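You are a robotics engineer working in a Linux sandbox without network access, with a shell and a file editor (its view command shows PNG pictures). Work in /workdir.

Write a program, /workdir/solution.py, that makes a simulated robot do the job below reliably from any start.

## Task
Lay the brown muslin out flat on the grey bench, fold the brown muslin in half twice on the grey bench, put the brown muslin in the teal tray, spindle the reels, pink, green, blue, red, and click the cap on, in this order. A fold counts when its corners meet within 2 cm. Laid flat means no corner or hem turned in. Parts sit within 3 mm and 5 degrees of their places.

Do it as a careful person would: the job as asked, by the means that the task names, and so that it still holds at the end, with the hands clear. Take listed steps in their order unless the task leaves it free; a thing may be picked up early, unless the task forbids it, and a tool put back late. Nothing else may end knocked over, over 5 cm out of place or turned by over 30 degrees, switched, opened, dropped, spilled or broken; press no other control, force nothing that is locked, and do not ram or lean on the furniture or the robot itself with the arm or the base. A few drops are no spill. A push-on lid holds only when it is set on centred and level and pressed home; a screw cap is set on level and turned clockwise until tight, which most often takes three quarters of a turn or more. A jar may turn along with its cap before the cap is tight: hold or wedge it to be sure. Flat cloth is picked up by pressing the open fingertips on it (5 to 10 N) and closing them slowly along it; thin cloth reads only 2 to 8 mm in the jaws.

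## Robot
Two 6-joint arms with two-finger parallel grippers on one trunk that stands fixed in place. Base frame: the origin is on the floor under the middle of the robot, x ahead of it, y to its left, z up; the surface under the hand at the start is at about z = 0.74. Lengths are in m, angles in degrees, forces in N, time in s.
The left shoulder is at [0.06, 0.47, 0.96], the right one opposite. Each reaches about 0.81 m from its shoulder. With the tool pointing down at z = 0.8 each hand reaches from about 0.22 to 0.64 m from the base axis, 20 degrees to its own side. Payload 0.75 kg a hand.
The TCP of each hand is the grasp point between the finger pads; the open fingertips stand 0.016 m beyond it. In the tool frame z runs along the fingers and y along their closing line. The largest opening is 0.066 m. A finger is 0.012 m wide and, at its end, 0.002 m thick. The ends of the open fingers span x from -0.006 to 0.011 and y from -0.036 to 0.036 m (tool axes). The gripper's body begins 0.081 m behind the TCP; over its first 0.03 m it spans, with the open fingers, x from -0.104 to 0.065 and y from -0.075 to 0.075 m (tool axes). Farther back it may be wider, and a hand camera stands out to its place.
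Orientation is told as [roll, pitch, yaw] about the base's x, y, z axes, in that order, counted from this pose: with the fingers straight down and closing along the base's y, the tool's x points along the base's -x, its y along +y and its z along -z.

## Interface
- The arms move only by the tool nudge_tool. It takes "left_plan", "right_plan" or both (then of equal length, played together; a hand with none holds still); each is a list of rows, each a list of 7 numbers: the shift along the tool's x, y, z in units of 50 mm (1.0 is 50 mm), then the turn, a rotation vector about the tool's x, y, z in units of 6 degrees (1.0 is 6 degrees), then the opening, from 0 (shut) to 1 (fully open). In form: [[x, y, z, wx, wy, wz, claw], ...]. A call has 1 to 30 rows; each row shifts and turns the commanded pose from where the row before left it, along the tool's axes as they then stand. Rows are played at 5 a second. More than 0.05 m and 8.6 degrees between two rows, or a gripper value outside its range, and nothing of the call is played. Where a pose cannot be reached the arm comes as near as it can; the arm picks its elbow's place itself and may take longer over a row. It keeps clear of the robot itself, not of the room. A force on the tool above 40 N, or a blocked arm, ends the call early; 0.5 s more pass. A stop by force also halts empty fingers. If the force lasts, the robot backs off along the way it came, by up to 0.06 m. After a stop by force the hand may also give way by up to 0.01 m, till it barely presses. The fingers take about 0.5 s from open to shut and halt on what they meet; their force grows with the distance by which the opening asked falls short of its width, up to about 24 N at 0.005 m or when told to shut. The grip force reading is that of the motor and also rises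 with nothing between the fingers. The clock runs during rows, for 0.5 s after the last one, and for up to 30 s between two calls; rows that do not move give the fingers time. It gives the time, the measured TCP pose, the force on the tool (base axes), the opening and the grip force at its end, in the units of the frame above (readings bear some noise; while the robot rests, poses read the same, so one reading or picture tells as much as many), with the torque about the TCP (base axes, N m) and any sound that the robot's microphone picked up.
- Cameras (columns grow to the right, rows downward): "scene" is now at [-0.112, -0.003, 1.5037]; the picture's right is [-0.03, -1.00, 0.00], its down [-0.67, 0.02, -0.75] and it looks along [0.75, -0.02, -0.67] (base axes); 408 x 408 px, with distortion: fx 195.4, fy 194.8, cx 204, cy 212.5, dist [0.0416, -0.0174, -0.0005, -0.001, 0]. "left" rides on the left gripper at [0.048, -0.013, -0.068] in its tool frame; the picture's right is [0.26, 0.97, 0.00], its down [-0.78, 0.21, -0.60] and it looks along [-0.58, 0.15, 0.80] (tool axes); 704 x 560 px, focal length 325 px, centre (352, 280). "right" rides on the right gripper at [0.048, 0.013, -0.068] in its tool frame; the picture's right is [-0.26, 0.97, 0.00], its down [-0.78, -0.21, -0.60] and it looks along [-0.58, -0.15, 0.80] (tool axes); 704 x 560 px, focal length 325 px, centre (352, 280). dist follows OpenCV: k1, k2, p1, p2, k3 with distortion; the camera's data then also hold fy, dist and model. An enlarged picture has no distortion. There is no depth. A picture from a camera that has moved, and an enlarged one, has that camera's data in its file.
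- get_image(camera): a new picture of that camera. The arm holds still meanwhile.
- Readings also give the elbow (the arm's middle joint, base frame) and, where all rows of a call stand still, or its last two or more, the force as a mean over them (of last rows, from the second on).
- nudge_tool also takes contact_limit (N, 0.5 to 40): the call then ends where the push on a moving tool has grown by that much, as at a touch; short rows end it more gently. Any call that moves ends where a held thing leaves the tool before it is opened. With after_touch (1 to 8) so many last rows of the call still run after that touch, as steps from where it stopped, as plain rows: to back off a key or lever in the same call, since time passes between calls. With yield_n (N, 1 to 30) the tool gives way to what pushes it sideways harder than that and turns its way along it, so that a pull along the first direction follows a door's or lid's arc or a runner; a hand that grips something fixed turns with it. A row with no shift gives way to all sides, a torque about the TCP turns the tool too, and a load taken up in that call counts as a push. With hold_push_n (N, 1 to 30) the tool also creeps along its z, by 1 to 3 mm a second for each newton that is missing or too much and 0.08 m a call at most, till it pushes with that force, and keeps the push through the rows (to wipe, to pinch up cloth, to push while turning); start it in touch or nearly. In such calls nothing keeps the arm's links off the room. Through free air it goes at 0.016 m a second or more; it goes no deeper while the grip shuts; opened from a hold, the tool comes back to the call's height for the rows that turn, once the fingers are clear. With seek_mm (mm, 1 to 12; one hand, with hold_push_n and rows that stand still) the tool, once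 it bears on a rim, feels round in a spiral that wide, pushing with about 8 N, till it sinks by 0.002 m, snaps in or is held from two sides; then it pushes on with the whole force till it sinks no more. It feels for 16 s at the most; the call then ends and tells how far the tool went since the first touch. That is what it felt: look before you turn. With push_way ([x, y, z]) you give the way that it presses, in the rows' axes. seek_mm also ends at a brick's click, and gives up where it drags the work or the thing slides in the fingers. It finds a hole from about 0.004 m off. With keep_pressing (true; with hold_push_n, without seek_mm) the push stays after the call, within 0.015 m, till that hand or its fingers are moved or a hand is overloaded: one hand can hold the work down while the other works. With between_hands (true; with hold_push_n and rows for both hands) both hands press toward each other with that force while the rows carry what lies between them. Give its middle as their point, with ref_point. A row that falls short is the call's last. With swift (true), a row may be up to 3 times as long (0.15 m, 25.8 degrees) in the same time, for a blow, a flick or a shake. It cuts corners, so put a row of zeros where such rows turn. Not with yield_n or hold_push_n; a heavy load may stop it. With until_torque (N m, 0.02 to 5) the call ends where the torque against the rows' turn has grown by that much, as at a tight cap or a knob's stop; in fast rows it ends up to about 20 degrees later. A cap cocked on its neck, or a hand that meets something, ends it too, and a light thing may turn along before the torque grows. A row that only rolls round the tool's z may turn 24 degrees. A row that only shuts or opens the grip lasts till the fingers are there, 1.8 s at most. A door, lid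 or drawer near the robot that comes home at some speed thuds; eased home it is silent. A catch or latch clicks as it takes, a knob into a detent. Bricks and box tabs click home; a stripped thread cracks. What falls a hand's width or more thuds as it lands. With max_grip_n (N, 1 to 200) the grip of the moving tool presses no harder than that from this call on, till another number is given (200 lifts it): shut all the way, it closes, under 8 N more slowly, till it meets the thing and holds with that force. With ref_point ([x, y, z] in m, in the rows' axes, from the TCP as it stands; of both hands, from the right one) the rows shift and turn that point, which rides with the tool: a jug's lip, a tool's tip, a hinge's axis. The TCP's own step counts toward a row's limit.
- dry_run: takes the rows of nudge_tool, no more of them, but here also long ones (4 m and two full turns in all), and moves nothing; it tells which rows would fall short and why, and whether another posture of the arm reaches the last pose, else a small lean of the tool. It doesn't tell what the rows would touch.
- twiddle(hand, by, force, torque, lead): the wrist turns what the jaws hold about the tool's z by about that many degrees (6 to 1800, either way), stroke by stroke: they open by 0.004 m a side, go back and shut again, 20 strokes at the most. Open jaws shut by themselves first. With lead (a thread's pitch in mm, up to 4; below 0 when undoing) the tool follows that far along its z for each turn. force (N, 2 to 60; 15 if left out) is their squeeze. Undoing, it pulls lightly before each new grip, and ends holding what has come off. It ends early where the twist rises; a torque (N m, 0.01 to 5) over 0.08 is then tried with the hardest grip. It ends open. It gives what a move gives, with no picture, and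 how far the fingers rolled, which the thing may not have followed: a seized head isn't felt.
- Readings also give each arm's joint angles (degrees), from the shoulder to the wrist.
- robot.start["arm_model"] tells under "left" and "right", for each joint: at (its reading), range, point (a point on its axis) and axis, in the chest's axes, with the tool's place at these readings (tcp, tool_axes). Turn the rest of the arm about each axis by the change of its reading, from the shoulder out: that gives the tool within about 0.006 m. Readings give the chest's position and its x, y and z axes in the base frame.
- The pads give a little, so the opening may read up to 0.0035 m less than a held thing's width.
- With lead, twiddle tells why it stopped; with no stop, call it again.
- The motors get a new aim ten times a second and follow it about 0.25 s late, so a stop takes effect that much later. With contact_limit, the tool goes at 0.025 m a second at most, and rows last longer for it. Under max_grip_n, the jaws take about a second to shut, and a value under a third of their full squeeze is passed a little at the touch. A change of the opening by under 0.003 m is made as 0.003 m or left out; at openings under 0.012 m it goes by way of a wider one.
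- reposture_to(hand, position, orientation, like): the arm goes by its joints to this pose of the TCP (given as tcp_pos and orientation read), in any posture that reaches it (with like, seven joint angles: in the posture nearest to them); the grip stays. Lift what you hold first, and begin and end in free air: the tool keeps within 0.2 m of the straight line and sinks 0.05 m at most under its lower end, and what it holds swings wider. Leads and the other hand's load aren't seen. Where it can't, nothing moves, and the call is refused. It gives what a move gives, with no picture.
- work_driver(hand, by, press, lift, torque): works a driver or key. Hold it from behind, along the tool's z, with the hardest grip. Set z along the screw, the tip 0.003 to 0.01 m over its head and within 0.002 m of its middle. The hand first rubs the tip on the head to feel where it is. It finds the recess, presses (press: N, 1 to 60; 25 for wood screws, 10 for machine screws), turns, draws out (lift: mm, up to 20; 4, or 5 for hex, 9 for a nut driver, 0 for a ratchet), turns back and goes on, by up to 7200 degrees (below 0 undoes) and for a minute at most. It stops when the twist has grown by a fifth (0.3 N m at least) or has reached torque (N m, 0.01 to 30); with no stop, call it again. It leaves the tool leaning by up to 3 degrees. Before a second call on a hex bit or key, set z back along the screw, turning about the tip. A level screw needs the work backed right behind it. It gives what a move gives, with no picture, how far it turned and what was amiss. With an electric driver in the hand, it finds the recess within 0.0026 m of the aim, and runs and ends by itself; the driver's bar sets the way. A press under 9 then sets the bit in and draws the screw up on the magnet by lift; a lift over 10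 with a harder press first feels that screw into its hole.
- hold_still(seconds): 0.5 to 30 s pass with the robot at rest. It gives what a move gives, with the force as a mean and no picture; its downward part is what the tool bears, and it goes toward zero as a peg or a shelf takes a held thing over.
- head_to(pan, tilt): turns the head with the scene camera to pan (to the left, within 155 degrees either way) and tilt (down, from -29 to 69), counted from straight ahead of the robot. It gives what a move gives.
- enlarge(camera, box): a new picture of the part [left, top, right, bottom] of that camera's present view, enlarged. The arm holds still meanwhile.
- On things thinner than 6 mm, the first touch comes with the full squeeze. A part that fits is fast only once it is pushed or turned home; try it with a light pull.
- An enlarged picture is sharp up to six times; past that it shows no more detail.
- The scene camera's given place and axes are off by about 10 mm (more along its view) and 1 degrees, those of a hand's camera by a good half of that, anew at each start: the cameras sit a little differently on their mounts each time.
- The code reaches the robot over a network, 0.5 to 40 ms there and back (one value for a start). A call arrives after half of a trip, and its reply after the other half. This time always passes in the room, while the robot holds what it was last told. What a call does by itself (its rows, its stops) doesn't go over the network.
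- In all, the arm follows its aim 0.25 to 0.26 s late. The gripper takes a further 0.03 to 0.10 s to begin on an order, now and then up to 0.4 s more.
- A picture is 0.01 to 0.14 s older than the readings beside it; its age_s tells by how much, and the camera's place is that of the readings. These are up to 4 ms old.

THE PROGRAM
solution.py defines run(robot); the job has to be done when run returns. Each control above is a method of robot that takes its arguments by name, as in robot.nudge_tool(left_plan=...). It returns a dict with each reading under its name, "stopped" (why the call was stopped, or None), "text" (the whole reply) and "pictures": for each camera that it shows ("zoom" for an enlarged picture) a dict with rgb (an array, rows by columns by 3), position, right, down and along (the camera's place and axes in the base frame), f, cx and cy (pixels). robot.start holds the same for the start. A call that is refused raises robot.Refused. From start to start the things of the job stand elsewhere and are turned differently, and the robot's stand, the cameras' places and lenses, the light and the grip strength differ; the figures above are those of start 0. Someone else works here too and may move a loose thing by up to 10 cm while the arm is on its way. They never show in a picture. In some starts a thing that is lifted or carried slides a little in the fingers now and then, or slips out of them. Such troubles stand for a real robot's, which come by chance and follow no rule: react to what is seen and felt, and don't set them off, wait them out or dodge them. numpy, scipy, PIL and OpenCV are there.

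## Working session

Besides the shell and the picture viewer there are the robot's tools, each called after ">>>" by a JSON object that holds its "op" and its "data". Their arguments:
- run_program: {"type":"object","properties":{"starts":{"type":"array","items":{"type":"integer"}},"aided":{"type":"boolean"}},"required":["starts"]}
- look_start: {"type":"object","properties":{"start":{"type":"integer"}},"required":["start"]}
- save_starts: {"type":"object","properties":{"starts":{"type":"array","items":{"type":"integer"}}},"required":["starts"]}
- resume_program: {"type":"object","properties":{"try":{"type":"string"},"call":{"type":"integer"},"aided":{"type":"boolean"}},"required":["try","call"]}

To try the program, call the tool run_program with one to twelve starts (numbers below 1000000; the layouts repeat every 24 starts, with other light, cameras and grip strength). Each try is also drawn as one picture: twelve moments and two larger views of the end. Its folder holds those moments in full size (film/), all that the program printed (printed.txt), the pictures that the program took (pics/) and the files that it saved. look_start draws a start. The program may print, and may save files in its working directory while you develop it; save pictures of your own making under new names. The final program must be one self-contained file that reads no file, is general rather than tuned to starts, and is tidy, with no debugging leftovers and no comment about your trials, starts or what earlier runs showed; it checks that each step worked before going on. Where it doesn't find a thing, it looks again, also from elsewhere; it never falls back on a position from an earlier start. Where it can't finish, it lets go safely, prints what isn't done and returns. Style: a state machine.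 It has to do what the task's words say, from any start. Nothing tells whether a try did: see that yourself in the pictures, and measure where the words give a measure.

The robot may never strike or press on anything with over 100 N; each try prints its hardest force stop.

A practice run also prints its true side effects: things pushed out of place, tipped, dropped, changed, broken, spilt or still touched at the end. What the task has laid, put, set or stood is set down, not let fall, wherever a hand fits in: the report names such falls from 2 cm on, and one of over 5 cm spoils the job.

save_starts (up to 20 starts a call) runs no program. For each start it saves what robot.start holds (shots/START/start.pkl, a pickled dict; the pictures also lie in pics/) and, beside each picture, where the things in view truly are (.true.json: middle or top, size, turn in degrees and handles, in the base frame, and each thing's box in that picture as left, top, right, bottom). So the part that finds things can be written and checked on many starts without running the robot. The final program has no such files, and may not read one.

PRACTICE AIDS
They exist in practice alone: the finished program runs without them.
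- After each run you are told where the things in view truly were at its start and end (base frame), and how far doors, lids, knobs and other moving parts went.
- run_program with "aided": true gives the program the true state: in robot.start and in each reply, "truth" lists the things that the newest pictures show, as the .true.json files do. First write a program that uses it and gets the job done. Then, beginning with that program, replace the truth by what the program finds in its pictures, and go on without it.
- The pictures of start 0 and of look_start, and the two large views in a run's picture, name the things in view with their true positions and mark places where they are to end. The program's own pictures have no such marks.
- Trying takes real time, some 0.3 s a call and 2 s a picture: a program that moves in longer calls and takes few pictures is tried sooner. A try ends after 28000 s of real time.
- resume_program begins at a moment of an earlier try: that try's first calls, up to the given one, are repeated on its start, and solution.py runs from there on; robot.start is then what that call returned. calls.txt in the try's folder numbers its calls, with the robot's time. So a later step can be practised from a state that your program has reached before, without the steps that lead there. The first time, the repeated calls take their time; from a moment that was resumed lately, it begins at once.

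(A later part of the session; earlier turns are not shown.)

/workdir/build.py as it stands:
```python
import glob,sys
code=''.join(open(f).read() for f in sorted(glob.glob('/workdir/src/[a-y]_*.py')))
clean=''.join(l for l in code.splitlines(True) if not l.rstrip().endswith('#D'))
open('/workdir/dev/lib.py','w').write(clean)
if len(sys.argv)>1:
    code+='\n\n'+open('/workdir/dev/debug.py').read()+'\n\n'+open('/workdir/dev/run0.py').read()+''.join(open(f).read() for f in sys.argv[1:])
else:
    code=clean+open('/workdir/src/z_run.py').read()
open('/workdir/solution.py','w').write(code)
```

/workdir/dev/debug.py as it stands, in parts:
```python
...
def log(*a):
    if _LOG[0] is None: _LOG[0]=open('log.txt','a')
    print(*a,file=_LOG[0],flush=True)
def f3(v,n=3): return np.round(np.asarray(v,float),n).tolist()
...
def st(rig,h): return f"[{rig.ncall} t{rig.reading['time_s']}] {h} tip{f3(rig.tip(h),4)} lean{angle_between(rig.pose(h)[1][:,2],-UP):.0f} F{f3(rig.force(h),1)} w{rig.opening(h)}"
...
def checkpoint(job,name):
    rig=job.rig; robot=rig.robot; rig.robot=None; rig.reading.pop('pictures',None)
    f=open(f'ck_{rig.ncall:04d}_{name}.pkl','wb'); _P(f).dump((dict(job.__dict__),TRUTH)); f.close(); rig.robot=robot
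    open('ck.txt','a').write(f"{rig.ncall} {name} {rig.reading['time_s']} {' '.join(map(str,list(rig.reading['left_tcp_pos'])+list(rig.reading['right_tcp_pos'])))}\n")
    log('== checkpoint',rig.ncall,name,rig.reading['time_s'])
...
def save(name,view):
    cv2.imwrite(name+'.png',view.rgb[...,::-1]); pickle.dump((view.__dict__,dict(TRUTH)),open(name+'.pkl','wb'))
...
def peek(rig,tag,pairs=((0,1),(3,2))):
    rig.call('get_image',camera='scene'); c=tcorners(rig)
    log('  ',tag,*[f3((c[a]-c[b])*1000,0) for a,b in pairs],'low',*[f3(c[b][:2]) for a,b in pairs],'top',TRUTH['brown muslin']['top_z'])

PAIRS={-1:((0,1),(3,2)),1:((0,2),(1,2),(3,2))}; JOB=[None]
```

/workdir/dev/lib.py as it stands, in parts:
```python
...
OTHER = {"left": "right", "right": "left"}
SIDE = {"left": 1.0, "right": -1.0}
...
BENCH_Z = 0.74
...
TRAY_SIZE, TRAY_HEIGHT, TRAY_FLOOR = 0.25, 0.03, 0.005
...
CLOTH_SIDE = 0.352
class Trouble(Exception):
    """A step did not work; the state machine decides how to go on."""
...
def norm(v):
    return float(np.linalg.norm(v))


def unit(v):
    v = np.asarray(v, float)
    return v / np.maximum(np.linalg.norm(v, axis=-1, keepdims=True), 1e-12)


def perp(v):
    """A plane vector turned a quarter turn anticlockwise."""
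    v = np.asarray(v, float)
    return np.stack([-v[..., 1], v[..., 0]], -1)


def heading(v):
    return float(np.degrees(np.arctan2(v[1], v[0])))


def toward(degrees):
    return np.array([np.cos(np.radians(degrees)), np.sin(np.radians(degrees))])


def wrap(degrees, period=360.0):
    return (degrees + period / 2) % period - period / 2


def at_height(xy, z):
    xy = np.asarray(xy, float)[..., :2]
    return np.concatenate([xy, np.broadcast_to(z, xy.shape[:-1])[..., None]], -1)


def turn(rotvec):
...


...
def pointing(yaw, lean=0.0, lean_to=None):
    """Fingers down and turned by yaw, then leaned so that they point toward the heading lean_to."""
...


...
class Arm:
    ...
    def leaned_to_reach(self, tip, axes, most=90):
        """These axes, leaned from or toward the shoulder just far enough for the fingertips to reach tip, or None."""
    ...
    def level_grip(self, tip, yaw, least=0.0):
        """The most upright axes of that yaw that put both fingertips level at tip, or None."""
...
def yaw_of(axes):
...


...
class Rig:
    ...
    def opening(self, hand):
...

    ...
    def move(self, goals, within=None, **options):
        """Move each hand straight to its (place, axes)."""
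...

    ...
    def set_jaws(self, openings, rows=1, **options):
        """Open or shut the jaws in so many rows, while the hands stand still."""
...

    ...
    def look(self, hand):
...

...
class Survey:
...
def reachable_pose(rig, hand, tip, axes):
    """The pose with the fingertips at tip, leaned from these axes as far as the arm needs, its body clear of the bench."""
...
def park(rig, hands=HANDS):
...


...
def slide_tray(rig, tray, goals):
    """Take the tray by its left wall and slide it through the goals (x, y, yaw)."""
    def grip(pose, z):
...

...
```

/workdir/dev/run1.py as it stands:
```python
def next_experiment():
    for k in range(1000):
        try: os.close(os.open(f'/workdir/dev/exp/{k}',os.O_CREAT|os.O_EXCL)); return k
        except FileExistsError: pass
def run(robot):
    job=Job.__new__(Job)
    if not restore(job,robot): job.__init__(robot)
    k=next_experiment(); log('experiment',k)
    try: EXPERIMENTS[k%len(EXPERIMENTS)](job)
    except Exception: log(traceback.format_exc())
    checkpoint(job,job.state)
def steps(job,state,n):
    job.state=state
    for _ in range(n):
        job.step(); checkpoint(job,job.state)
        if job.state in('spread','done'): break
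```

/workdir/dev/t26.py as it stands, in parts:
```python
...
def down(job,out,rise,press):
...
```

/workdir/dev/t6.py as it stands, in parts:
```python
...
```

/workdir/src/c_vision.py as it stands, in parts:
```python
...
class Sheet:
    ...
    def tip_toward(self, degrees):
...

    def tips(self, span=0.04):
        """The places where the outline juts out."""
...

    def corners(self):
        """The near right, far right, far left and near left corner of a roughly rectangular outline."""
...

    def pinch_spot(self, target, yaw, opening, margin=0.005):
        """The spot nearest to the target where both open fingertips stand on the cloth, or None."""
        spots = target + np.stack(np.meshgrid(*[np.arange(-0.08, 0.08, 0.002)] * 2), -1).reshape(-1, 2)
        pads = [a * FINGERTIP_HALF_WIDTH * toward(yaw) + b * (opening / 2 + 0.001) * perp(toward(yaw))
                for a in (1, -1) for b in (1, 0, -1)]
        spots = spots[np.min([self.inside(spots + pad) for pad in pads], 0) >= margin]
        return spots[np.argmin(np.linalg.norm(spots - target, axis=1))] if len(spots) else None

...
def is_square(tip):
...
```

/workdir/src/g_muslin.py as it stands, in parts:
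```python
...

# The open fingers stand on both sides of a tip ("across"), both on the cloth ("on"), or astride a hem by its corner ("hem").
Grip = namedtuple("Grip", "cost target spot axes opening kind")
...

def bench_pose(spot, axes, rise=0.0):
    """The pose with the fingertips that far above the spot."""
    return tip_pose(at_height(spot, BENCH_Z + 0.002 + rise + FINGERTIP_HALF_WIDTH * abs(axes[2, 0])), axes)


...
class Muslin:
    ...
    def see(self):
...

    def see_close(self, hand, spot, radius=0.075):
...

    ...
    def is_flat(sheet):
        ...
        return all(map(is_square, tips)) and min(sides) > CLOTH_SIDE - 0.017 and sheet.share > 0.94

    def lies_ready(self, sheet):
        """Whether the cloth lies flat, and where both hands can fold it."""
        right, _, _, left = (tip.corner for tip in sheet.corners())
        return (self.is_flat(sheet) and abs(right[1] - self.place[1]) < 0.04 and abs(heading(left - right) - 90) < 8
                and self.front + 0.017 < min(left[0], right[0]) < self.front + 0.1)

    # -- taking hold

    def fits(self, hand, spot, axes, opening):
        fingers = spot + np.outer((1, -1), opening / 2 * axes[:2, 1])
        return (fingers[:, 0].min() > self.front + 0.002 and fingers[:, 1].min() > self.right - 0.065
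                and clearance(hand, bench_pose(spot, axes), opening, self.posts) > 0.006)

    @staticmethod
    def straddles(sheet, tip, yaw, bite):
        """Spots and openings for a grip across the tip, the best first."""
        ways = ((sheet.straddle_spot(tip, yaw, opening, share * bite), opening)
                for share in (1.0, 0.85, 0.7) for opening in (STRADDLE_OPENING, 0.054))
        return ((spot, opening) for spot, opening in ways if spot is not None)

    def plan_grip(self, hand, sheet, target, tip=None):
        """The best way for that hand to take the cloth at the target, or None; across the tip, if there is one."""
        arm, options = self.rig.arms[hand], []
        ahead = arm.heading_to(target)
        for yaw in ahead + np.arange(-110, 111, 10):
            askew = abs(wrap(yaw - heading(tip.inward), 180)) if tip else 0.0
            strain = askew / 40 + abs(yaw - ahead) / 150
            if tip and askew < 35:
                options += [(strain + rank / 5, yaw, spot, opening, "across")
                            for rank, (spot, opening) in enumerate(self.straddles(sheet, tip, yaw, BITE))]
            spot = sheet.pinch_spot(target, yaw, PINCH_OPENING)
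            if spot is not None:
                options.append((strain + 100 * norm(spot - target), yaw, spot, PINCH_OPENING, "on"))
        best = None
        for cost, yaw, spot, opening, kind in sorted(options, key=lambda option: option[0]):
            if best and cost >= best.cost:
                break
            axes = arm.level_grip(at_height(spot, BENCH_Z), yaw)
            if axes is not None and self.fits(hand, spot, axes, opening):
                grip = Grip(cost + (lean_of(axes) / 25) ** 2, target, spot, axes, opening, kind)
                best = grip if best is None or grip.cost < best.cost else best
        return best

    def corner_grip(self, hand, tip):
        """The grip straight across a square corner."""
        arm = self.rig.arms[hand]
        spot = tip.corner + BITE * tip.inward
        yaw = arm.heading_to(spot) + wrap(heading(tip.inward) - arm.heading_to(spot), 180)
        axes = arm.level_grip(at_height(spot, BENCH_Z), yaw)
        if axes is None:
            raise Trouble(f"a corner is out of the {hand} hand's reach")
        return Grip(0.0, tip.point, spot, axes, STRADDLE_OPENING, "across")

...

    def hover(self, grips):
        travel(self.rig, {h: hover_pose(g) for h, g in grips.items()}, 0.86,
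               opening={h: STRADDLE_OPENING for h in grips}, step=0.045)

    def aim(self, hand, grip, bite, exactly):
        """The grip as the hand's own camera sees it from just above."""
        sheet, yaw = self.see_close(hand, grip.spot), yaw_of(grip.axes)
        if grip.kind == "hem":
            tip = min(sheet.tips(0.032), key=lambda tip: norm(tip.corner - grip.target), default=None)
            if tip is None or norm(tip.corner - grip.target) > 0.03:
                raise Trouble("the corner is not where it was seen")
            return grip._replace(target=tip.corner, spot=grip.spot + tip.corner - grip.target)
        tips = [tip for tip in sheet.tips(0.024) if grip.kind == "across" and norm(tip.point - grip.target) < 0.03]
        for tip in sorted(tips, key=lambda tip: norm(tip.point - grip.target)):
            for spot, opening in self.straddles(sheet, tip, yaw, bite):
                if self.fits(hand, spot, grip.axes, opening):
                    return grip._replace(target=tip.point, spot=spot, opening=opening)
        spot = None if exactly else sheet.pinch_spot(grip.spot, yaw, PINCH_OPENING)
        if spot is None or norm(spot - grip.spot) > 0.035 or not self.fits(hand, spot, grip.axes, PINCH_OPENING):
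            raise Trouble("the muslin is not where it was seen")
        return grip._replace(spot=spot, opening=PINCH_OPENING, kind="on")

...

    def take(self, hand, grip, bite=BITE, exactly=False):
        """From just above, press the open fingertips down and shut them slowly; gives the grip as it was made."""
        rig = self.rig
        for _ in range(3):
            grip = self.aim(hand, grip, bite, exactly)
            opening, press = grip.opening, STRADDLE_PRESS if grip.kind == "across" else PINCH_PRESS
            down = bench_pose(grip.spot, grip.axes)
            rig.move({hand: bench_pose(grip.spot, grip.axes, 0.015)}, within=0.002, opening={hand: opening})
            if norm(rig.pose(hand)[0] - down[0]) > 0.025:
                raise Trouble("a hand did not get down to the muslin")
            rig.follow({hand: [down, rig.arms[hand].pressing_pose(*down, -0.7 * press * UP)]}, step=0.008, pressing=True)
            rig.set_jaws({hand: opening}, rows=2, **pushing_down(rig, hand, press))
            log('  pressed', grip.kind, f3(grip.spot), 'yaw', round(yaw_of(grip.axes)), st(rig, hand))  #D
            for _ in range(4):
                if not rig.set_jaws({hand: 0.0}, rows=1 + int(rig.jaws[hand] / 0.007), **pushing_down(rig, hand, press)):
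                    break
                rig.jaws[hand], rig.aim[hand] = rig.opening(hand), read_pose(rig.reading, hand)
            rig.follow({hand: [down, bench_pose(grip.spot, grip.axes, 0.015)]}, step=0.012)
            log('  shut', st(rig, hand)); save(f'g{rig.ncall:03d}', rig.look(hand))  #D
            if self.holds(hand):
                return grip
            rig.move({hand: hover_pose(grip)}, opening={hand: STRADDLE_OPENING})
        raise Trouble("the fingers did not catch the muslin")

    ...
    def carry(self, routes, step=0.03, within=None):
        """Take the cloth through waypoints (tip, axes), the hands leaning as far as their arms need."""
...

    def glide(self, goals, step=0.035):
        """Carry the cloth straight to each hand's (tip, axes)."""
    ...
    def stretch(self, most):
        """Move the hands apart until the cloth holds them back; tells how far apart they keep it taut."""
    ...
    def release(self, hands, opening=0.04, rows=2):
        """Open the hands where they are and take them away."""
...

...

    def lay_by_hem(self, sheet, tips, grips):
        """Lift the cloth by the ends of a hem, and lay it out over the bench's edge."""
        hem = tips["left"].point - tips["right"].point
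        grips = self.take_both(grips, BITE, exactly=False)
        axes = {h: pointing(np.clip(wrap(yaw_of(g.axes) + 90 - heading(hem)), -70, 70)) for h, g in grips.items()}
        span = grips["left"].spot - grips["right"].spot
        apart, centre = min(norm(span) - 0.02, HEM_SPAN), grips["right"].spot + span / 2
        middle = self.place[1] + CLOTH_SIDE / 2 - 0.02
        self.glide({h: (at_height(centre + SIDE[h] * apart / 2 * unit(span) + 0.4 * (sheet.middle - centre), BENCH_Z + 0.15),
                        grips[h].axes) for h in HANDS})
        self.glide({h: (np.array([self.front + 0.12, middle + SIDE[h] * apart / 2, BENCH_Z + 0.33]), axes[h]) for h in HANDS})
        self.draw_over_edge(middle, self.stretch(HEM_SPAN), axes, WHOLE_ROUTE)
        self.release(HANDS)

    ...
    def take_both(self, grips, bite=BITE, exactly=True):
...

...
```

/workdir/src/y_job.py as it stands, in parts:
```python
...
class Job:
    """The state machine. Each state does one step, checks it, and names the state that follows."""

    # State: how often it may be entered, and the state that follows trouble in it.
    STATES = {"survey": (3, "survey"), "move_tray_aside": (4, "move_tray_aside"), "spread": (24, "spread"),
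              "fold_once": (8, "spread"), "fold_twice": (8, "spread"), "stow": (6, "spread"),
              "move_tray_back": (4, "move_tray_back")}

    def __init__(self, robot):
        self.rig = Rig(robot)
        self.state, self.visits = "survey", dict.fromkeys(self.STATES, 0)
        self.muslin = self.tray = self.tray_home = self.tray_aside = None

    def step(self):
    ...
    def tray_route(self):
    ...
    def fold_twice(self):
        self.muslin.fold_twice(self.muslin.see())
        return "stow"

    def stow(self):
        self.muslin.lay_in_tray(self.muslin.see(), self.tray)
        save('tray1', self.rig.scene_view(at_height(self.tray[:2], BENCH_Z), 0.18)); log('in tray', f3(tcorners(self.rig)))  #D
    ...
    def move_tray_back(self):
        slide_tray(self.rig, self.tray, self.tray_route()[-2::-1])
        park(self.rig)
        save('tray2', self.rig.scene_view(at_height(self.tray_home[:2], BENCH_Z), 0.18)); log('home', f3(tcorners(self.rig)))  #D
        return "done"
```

View /workdir/view/a.png

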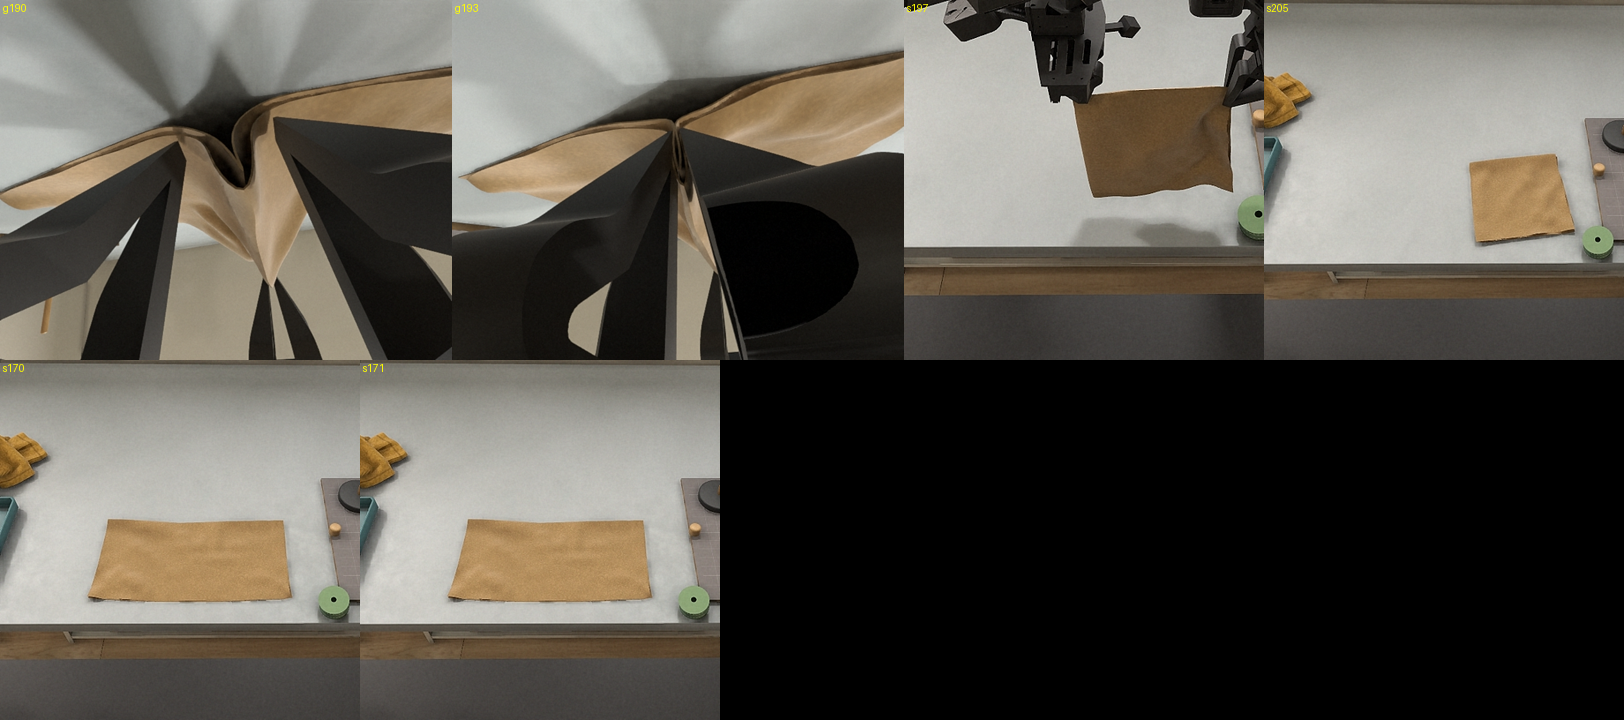

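```bash
cd /workdir && python - <<'E'
s=open('src/g_muslin.py').read()
# constants
a=s.index('# The open fingers stand'); b=s.index('def bench_pose')
s=s[:a]+'''# The open fingers stand on both sides of a tip ("across"), both on the cloth ("on"), on it along an edge ("along"),
# or on both sides of a crease ("astride").
Grip = namedtuple("Grip", "cost target spot axes opening kind")

STRADDLE_OPENING, STRADDLE_PRESS, BITE = 0.064, 5.0, 0.017
PINCH_OPENING, PINCH_PRESS = 0.042, 6.0
EDGE_INSET = 0.012      # a grip at an edge lies that far inside it
HEM_SPAN = 0.329        # between the fingertips, when they hold a hem taut
CLOSE_LEAN = 24.0       # the right hand leans that far, to leave room for the left when they work close together
# Distance still to go and height of a hand that lays a hanging cloth out behind it, in cloth lengths.
LAY_ROUTE = ((1.15, 1.06), (1.15, 0.92), (0.8, 0.85), (0.57, 0.64), (0.36, 0.43), (0.18, 0.22), (0.06, 0.1), (0.0, 0.055))
# Distance from the bench's front edge and height of hands that hang the cloth before that edge and draw it up over it.
OPEN_DRAPE = ((0.07, 0.33), (0.02, 0.36), (-0.05, 0.36)), ((-0.05, 0.25), (0.05, 0.23), (0.15, 0.18), (0.26, 0.09), (0.325, 0.035), (0.355, 0.016))
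FOLDED_DRAPE = ((0.07, 0.21), (-0.04, 0.21), (-0.04, 0.1)), ((0.03, 0.085), (0.1, 0.05), (0.155, 0.025), (0.175, 0.01))
# Distance still to go, height and tilt of hands that lay the twice folded cloth down toward the robot.
SQUARE_ROUTE = ((0.185, 0.2, 0), (0.18, 0.165, 0), (0.14, 0.14, 5), (0.095, 0.105, 10), (0.055, 0.066, 15), (0.02, 0.03, 20), (0.0, 0.011, 20))


'''+s[b:]
# grips
a=s.index('    def corner_grip'); b=s.index('    def hover(')
s=s[:a]+'''    def edge_grip(self, hand, point, inward, yaw, lean=0.0, kind="along"):
        """The grip just inside that point of an edge, or None."""
        spot = point + EDGE_INSET * inward
        axes = self.rig.arms[hand].level_grip(at_height(spot, BENCH_Z), yaw, lean)
        if axes is None or not self.fits(hand, spot, axes, PINCH_OPENING):
            return None
        return Grip(0.0, point, spot, axes, PINCH_OPENING, kind)

'''+s[b:]
a=s.index('        if grip.kind == "hem":'); b=s.index('        tips = [tip for tip in sheet.tips(0.024)')
s=s[:a]+'''        if grip.kind == "along":
            shift = sheet.edge_shift(grip.target, unit(grip.spot - grip.target), 0.0, 0.024)
            return grip._replace(target=grip.target + shift, spot=grip.spot + shift)
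        if grip.kind == "astride":
            tip = min(sheet.tips(0.032), key=lambda tip: norm(tip.corner - grip.target), default=None)
            if tip is None or norm(tip.corner - grip.target) > 0.03:
                raise Trouble("the corner is not where it was seen")
            log('   corner', f3(grip.target), f3(tip.corner), f3(tip.point))  #D
            return grip._replace(target=tip.corner, spot=grip.spot + tip.corner - grip.target)
'''+s[b:]
# lay_by_hem and after
a=s.index('    def lay_by_hem')
s=s[:a]+'''    def take_both(self, grips):
        if not all(grips.values()):
            raise Trouble("the muslin is out of reach")
        self.hover(grips)
        return {hand: self.take(hand, grip) for hand, grip in grips.items()}

    def lay_by_hem(self, sheet, tips, grips):
        """Lift the cloth by the ends of a hem. Held by two true corners, it is laid flat; else so that two come to lie open."""
        hem = tips["left"].point - tips["right"].point
        grips = self.take_both(grips)
        held_well = (sheet.share > 0.7 and norm(tips["left"].corner - tips["right"].corner) > CLOTH_SIDE - 0.02
                     and all(is_square(tips[h]) and grips[h].kind == "across" for h in HANDS)
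                     and (sheet.middle - tips["right"].point)[0] > 0.1 and abs(heading(hem) - 90) < 35)
        axes = {h: pointing(np.clip(wrap(yaw_of(g.axes) + 90 - heading(hem)), -70, 70)) for h, g in grips.items()}
        span = grips["left"].spot - grips["right"].spot
        apart, centre = min(norm(span) - 0.02, HEM_SPAN), grips["right"].spot + span / 2
        middle = self.place[1] + CLOTH_SIDE / 2 - 0.02
        self.glide({h: (at_height(centre + SIDE[h] * apart / 2 * unit(span) + 0.4 * (sheet.middle - centre), BENCH_Z + 0.15),
                        grips[h].axes) for h in HANDS})
        self.glide({h: (np.array([self.front + 0.12, middle + SIDE[h] * apart / 2, BENCH_Z + 0.33]), axes[h]) for h in HANDS})
        log('  lay', 'fine' if held_well else 'rough')  #D
        if held_well:
            self.lay_toward_robot(middle, axes)
        else:
            self.drape(middle, self.stretch(HEM_SPAN), axes, OPEN_DRAPE)
        self.release(HANDS)

    def lay_toward_robot(self, middle, axes):
        """Lay the cloth out from the back of the bench, anew if its free corners do not come to lie open."""
        length = CLOTH_SIDE - 0.02
        ends = {h: np.array([self.place[0] + 0.015, middle + SIDE[h] * HEM_SPAN / 2, BENCH_Z]) for h in HANDS}
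        room = next((room for room in np.arange(1.15, 1.0, -0.025) if self.rig.arms["right"].leaned_to_reach(
            ends["right"] + length * np.array([room, 0, LAY_ROUTE[0][1]]), axes["right"], 78) is not None), 1.0)
        routes = {h: [(end + length * np.array([min(back, room), 0.0, up]), axes[h]) for back, up in LAY_ROUTE]
                  for h, end in ends.items()}
        for _ in range(3):
            self.glide({h: route[0] for h, route in routes.items()})
            self.carry({h: route[1:] for h, route in routes.items()}, step=0.022)
            far = [sheet.tip_toward(way) for sheet in [self.see()] for way in (-45, 45)]
            if all(is_square(tip) and tip.corner[0] > ends["right"][0] + length - 0.02 for tip in far):
                return

    def drape(self, middle, apart, axes, route):
        """Hang the cloth in front of the bench and draw it up over the edge, which strokes its hem out."""
        for part, step in zip(route, (0.03, 0.023)):
            self.carry({h: [(np.array([self.front + x, middle + SIDE[h] * apart / 2, BENCH_Z + up]), axes[h]) for x, up in part]
                        for h in HANDS}, step)

    # -- folding

    def side_grips(self, sheet):
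        """The grips in the middle of the left and the right hem."""
        near_right, far_right, far_left, near_left = (tip.corner for tip in sheet.corners())
        middles = {"left": (near_left + far_left) / 2, "right": (near_right + far_right) / 2}
        return {h: self.edge_grip(h, middles[h], inward, heading(inward))
                for h in HANDS for inward in [unit(middles[OTHER[h]] - middles[h])]}

    def fold_once(self, sheet):
        """Lift the cloth by the middles of two hems, so that its halves hang together, and lay them down."""
        grips = self.take_both(self.side_grips(sheet))
        checkpoint(JOB[0], 'gripped')  #D
        self.carry({h: [(at_height(grip.spot, BENCH_Z + up), grip.axes) for up in (0.08, 0.2)] for h, grip in grips.items()}, 0.025)
        peek(self.rig, 'lifted')  #D
        apart = norm(grips["left"].spot - grips["right"].spot) - 0.002
        self.drape(self.right + 0.16, apart, {h: pointing(-SIDE[h] * 90) for h in HANDS}, FOLDED_DRAPE)
        self.release(HANDS, 0.03, rows=4)
        peek(self.rig, 'once')  #D

    def fold_twice(self, sheet):
        """Lift the strip by the middles of its long edges, turn it in the air and lay it down as a square."""
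        rig = self.rig
        near_right, far_right, far_left, near_left = (tip.corner for tip in sheet.corners())
        crease, hems = (far_left + far_right) / 2, (near_left + near_right) / 2
        along = unit(crease - hems)
        left = self.edge_grip("left", crease, -along, heading(along))
        if left is None:
            raise Trouble("the muslin is out of reach")
        spot = hems + 0.016 * along
        right = Grip(0.0, hems, spot, reachable_pose(rig, "right", at_height(spot, BENCH_Z + 0.03),
                                                     pointing(heading(along), CLOSE_LEAN))[1], PINCH_OPENING, "astride")
        self.hover({"left": left, "right": right})
        left = self.take("left", left)
        self.carry({"left": [(at_height(left.spot, BENCH_Z + 0.062), left.axes)]}, 0.012)
        self.take_ridge(right)
        checkpoint(JOB[0], 'gripped2')  #D
        spots = {h: rig.tip(h)[:2] for h in HANDS}
        apart, start = min(norm(rig.tip("left") - rig.tip("right")) - 0.003, 0.152), (spots["left"] + spots["right"]) / 2
        end, yaw = np.array([self.front + 0.05, self.right + 0.08]), heading(along)
        self.carry_close([(start, up, yaw, 0) for up in (0.11, 0.2)], apart, 0.025)
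        peek(rig, 'lifted', PAIRS[1])  #D
        self.carry_close([(start + t * (end + (SQUARE_ROUTE[0][0], 0) - start), 0.2, yaw + t * (90 - yaw), 0)
                          for t in (0.25, 0.5, 0.75, 1.0)], apart, 0.02)
        self.lay_square(end, 0.0, apart)

    def take_ridge(self, grip):
        """The lifted crease raises a ridge in both layers; the right hand takes its open end without pressing on it."""
        rig = self.rig
        spot = grip.spot + self.see_close("right", grip.spot).edge_shift(grip.target, unit(grip.spot - grip.target), 0.03, 0.06)
        rise = 0.007 + grip.opening / 2 * abs(grip.axes[2, 1])
        rig.move({"right": bench_pose(spot, grip.axes, rise + 0.025)}, within=0.002, opening={"right": grip.opening})
        rig.move({"right": bench_pose(spot, grip.axes, rise)}, within=0.0015, step=0.008)
        log('  ridge', f3(grip.spot), f3(spot), st(rig, 'right')); save(f'g{rig.ncall:03d}', rig.look('right'))  #D
        rig.set_jaws({"right": 0.0})
        log('  shut', st(rig, 'right')); save(f'g{rig.ncall:03d}', rig.look('right'))  #D
        if rig.opening("right") < 0.002:
            raise Trouble("the fingers did not catch both layers")

    def carry_close(self, stations, apart, step):
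        """Carry the square through (middle, height, heading from the right hand to the left, tilt about that line)."""
        self.carry({h: [(at_height(middle + SIDE[h] * apart / 2 * toward(yaw), BENCH_Z + up),
                         turn(-np.radians(tilt) * at_height(toward(yaw), 0.0)) @ pointing(yaw, CLOSE_LEAN * (h == "right")))
                        for middle, up, yaw, tilt in stations] for h in HANDS}, step)

    def lay_square(self, end, floor, apart):
        stations = [(end + (back, 0.0), floor + up, 90, tilt) for back, up, tilt in SQUARE_ROUTE]
        self.carry_close(stations[:1], apart, 0.025)
        peek(self.rig, 'hung', PAIRS[1]); checkpoint(JOB[0], 'hung')  #D
        self.carry_close(stations[1:], apart, 0.02)
        peek(self.rig, 'held', PAIRS[1])  #D
        self.release(HANDS, 0.03, rows=4)
        peek(self.rig, 'laid', PAIRS[1])  #D

    def lay_in_tray(self, sheet, tray):
        """Lift the square by the ends of its crease and lay it in the tray, which stands beside it."""
        near_right, far_right, far_left, near_left = (tip.corner for tip in sheet.corners())
        along, grips = unit(near_left - near_right), {}
        for hand, corner in (("left", near_left), ("right", near_right)):
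            spot = corner - SIDE[hand] * CREASE_INSET * along - CREASE_BITE * perp(along)
            grips[hand] = Grip(0.0, corner, spot, pointing(heading(along), CLOSE_LEAN * (hand == "right")), PINCH_OPENING, "astride")
        grips = self.take_both(grips)
        checkpoint(JOB[0], 'gripped3')  #D
        apart, start = norm(grips["left"].spot - grips["right"].spot) - 0.002, (grips["left"].spot + grips["right"].spot) / 2
        self.carry_close([(start + (ahead, 0.0), up, 90, 0) for ahead, up in ((0.015, 0.05), (0.06, 0.13), (0.1, 0.22))], apart, 0.022)
        peek(self.rig, 'lifted', PAIRS[1])  #D
        end = tray[:2] + (-0.082, -0.018)
        self.carry_close([(end + (0.14, 0.0), 0.23, 90, 0)], apart, 0.022)
        self.lay_square(end, TRAY_FLOOR, apart)
'''
s=s.replace("CLOSE_LEAN = 24.0 ","CREASE_INSET, CREASE_BITE = 0.014, 0.008\nCLOSE_LEAN = 24.0 ")
s=s.replace("    def aim(self, hand, grip, bite, exactly):","    def aim(self, hand, grip):").replace("self.straddles(sheet, tip, yaw, bite):\n                if self.fits","self.straddles(sheet, tip, yaw):\n                if self.fits")
s=s.replace("spot = None if exactly else sheet.pinch_spot","spot = sheet.pinch_spot").replace("def take(self, hand, grip, bite=BITE, exactly=False):","def take(self, hand, grip):").replace("self.aim(hand, grip, bite, exactly)","self.aim(hand, grip)")
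s=s.replace("def straddles(sheet, tip, yaw, bite):","def straddles(sheet, tip, yaw):").replace("share * bite","share * BITE").replace("self.straddles(sheet, tip, yaw, BITE)","self.straddles(sheet, tip, yaw)")
a=s.index('    def lies_ready'); b=s.index('    # -- taking hold')
s=s[:a]+'''    def lies_ready(self, sheet):
        """Whether the cloth lies flat, and where both hands can fold it."""
        return self.is_flat(sheet) and all(self.side_grips(sheet).values())

'''+s[b:]
open('src/g_muslin.py','w').write(s)
s=open('src/c_vision.py').read()
s=s.replace('''    def pinch_spot(self''','''    def edge_shift(self, point, inward, least, most):
        """How far an edge lies from that point, judged by its parts from least to most to both sides of it."""
        aside, depth = np.abs((self.edge - point) @ perp(inward)), (self.edge - point) @ inward
        near = (aside >= least) & (aside < most) & (np.abs(depth) < 0.025)
        if near.sum() * self.STEP < most - least:
            raise Trouble("the muslin's edge is not where it was seen")
        return np.percentile(depth[near], 70) * inward

    def pinch_spot(self''')
open('src/c_vision.py','w').write(s)
s=open('src/y_job.py').read()
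s=s.replace('''        return "stow"

    def stow(self):
''','''        return "fetch_tray"

    def fetch_tray(self):
        beside = np.array([self.muslin.front + 0.131, self.muslin.see().edge[:, 1].max() + 0.138, 0.0])
        slide_tray(self.rig, self.tray, [beside])
        park(self.rig)
        self.tray = beside
        return "stow"

    def stow(self):
''').replace('"stow": (6, "spread"),','"fetch_tray": (8, "fetch_tray"), "stow": (6, "spread"),').replace("self.tray_route()[-2::-1]","[self.tray_home]")
open('src/y_job.py','w').write(s)
E
cat > dev/t36.py <<'E'
exec(open('/workdir/dev/t6.py').read()); exec(open('/workdir/dev/run1.py').read())
def go(job,state,n):
    job.visits=dict.fromkeys(Job.STATES,0); steps(job,state,n)
EXPERIMENTS=[lambda job:go(job,'fold_once',5)]
E
rm -f dev/exp/*; python build.py dev/t36.py
```

```text
(no output)
```

>>> {"op": "resume_program", "data": {"try": "014_start14", "call": 136, "aided": true}}

```text
start 14: the program ran to its end; ended at 316 s after 65 calls; force stops 0; side effects: ck tray was pushed out of place; picture: runs/104_start14/film.png
truly, at the start (base frame, m): brown muslin middle [0.536, 0.073, 0.763], its own corners [[0.502, 0.062, 0.741], [0.557, -0.037, 0.756], [0.5, 0.121, 0.789], [0.489, 0.205, 0.746]], 18% lying open; grey bench top [0.68, 0.035, 0.74], turned -90.0 degrees; tray top [0.434, 0.324, 0.745], turned -90.0 degrees; pink lace reel middle [0.422, -0.282, 0.76], turned -176.0 degrees; green lace reel middle [0.311, -0.159, 0.756], turned -144.0 degrees; blue lace reel middle [0.392, -0.385, 0.756], turned -86.0 degrees; red lace reel middle [0.314, -0.298, 0.758], turned -81.0 degrees; wooden end cap middle [0.47, -0.183, 0.757], turned -60.0 degrees; small project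 board middle [0.47, -0.27, 0.744], turned -90.0 degrees; reel spindle middle [0.56, -0.245, 0.805], turned -90.0 degrees; teal tray middle [0.434, 0.324, 0.755], turned -90.0 degrees
truly, at the end (base frame, m): brown muslin middle [0.489, -0.032, 0.747], its own corners [[0.472, -0.11, 0.746], [0.471, -0.118, 0.748], [0.47, -0.123, 0.75], [0.465, -0.123, 0.751]], 16% lying open; grey bench top [0.68, 0.035, 0.74], turned -90.0 degrees; tray top [0.418, 0.573, 0.745], turned -89.0 degrees; pink lace reel middle [0.422, -0.282, 0.76], turned -176.0 degrees; green lace reel middle [0.311, -0.159, 0.756], turned -144.0 degrees; blue lace reel middle [0.392, -0.385, 0.756], turned -86.0 degrees; red lace reel middle [0.314, -0.298, 0.758], turned -81.0 degrees; wooden end cap middle [0.47, -0.183, 0.757], turned -60.0 degrees; teal tray middle [0.418, 0.573, 0.755], turned -89.0 degrees; small project board middle [0.47, -0.27, 0.744], turned -90.0 degrees; reel spindle middle [0.56, -0.245, 0.805], turned -90.0 degrees; yellow t-shirt middle [0.643, 0.549, 0.772], its own corners (two of the hem, then the upper outer ends) [[0.564, 0.545, 0.741], [0.636, 0.553, 0.741], [0.692, 0.451, 0.741], [0.588, 0.626, 0.741]], the middle of its top edge [0.727, 0.527, 0.745], 20% lying open
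```

```bash
cd /workdir && C=6 H=280 ./show 1 '[gst]*' | grep -v "^     true"
```

```text
runs/104_start14/
15:51:29
restore /workdir/runs/015_start14/ck_0136_end.pkl 0.0002
experiment 0
  pressed along [0.464, 0.243] yaw -89 [144 t232.2] left tip[0.4641, 0.2433, 0.7439] lean0 F[4.0, -1.9, 7.1] w0.0419
  shut [146 t242.1] left tip[0.464, 0.2411, 0.7638] lean0 F[0.7, 0.1, -2.2] w0.0019
  pressed along [0.472, -0.08] yaw 91 [153 t247.1] right tip[0.4705, -0.0814, 0.743] lean0 F[-4.0, -4.1, 9.7] w0.0415
  shut [155 t251.1] right tip[0.4723, -0.0807, 0.762] lean0 F[0.8, 1.0, -2.4] w0.0018
== checkpoint 156 gripped 251.1
   lifted [-20.0, -1.0, 3.0] [-17.0, -0.0, 2.0] low [0.485, -0.09] [0.472, 0.262] top 0.958
   once [-1.0, 3.0, 1.0] [-2.0, -1.0, 9.0] low [0.297, -0.118] [0.293, 0.24] top 0.754
== checkpoint 164 fold_twice 272.0
  pressed along [0.452, 0.062] yaw 0 [174 t282.4] left tip[0.4527, 0.0623, 0.7432] lean0 F[0.8, -1.5, 12.0] w0.0417
  shut [176 t287.6] left tip[0.4518, 0.0637, 0.7601] lean0 F[-0.3, 0.1, -2.3] w0.0023
  ridge [0.309, 0.062] [0.321, 0.062] [189 t298.1] right tip[0.3213, 0.0645, 0.7535] lean24 F[1.2, 5.6, -1.2] w0.042
  shut [191 t299.1] right tip[0.3208, 0.0632, 0.7512] lean24 F[1.8, 3.8, 0.5] w0.0029
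== checkpoint 192 gripped2 299.1
   lifted [1.0, -13.0, 2.0] [5.0, -9.0, -1.0] [-2.0, 14.0, 7.0] low [0.297, 0.074] [0.297, 0.074] [0.297, 0.074] top 0.966
   hung [18.0, -11.0, 5.0] [12.0, -2.0, 0.0] [-17.0, 1.0, 9.0] low [0.495, -0.11] [0.495, -0.11] [0.495, -0.11] top 0.967
== checkpoint 197 hung 306.6
TROUBLE fold_twice the right hand cannot reach [ 0.35 -0.09  0.77]
== checkpoint 201 spread 316.4
== checkpoint 201 spread 316.4
```

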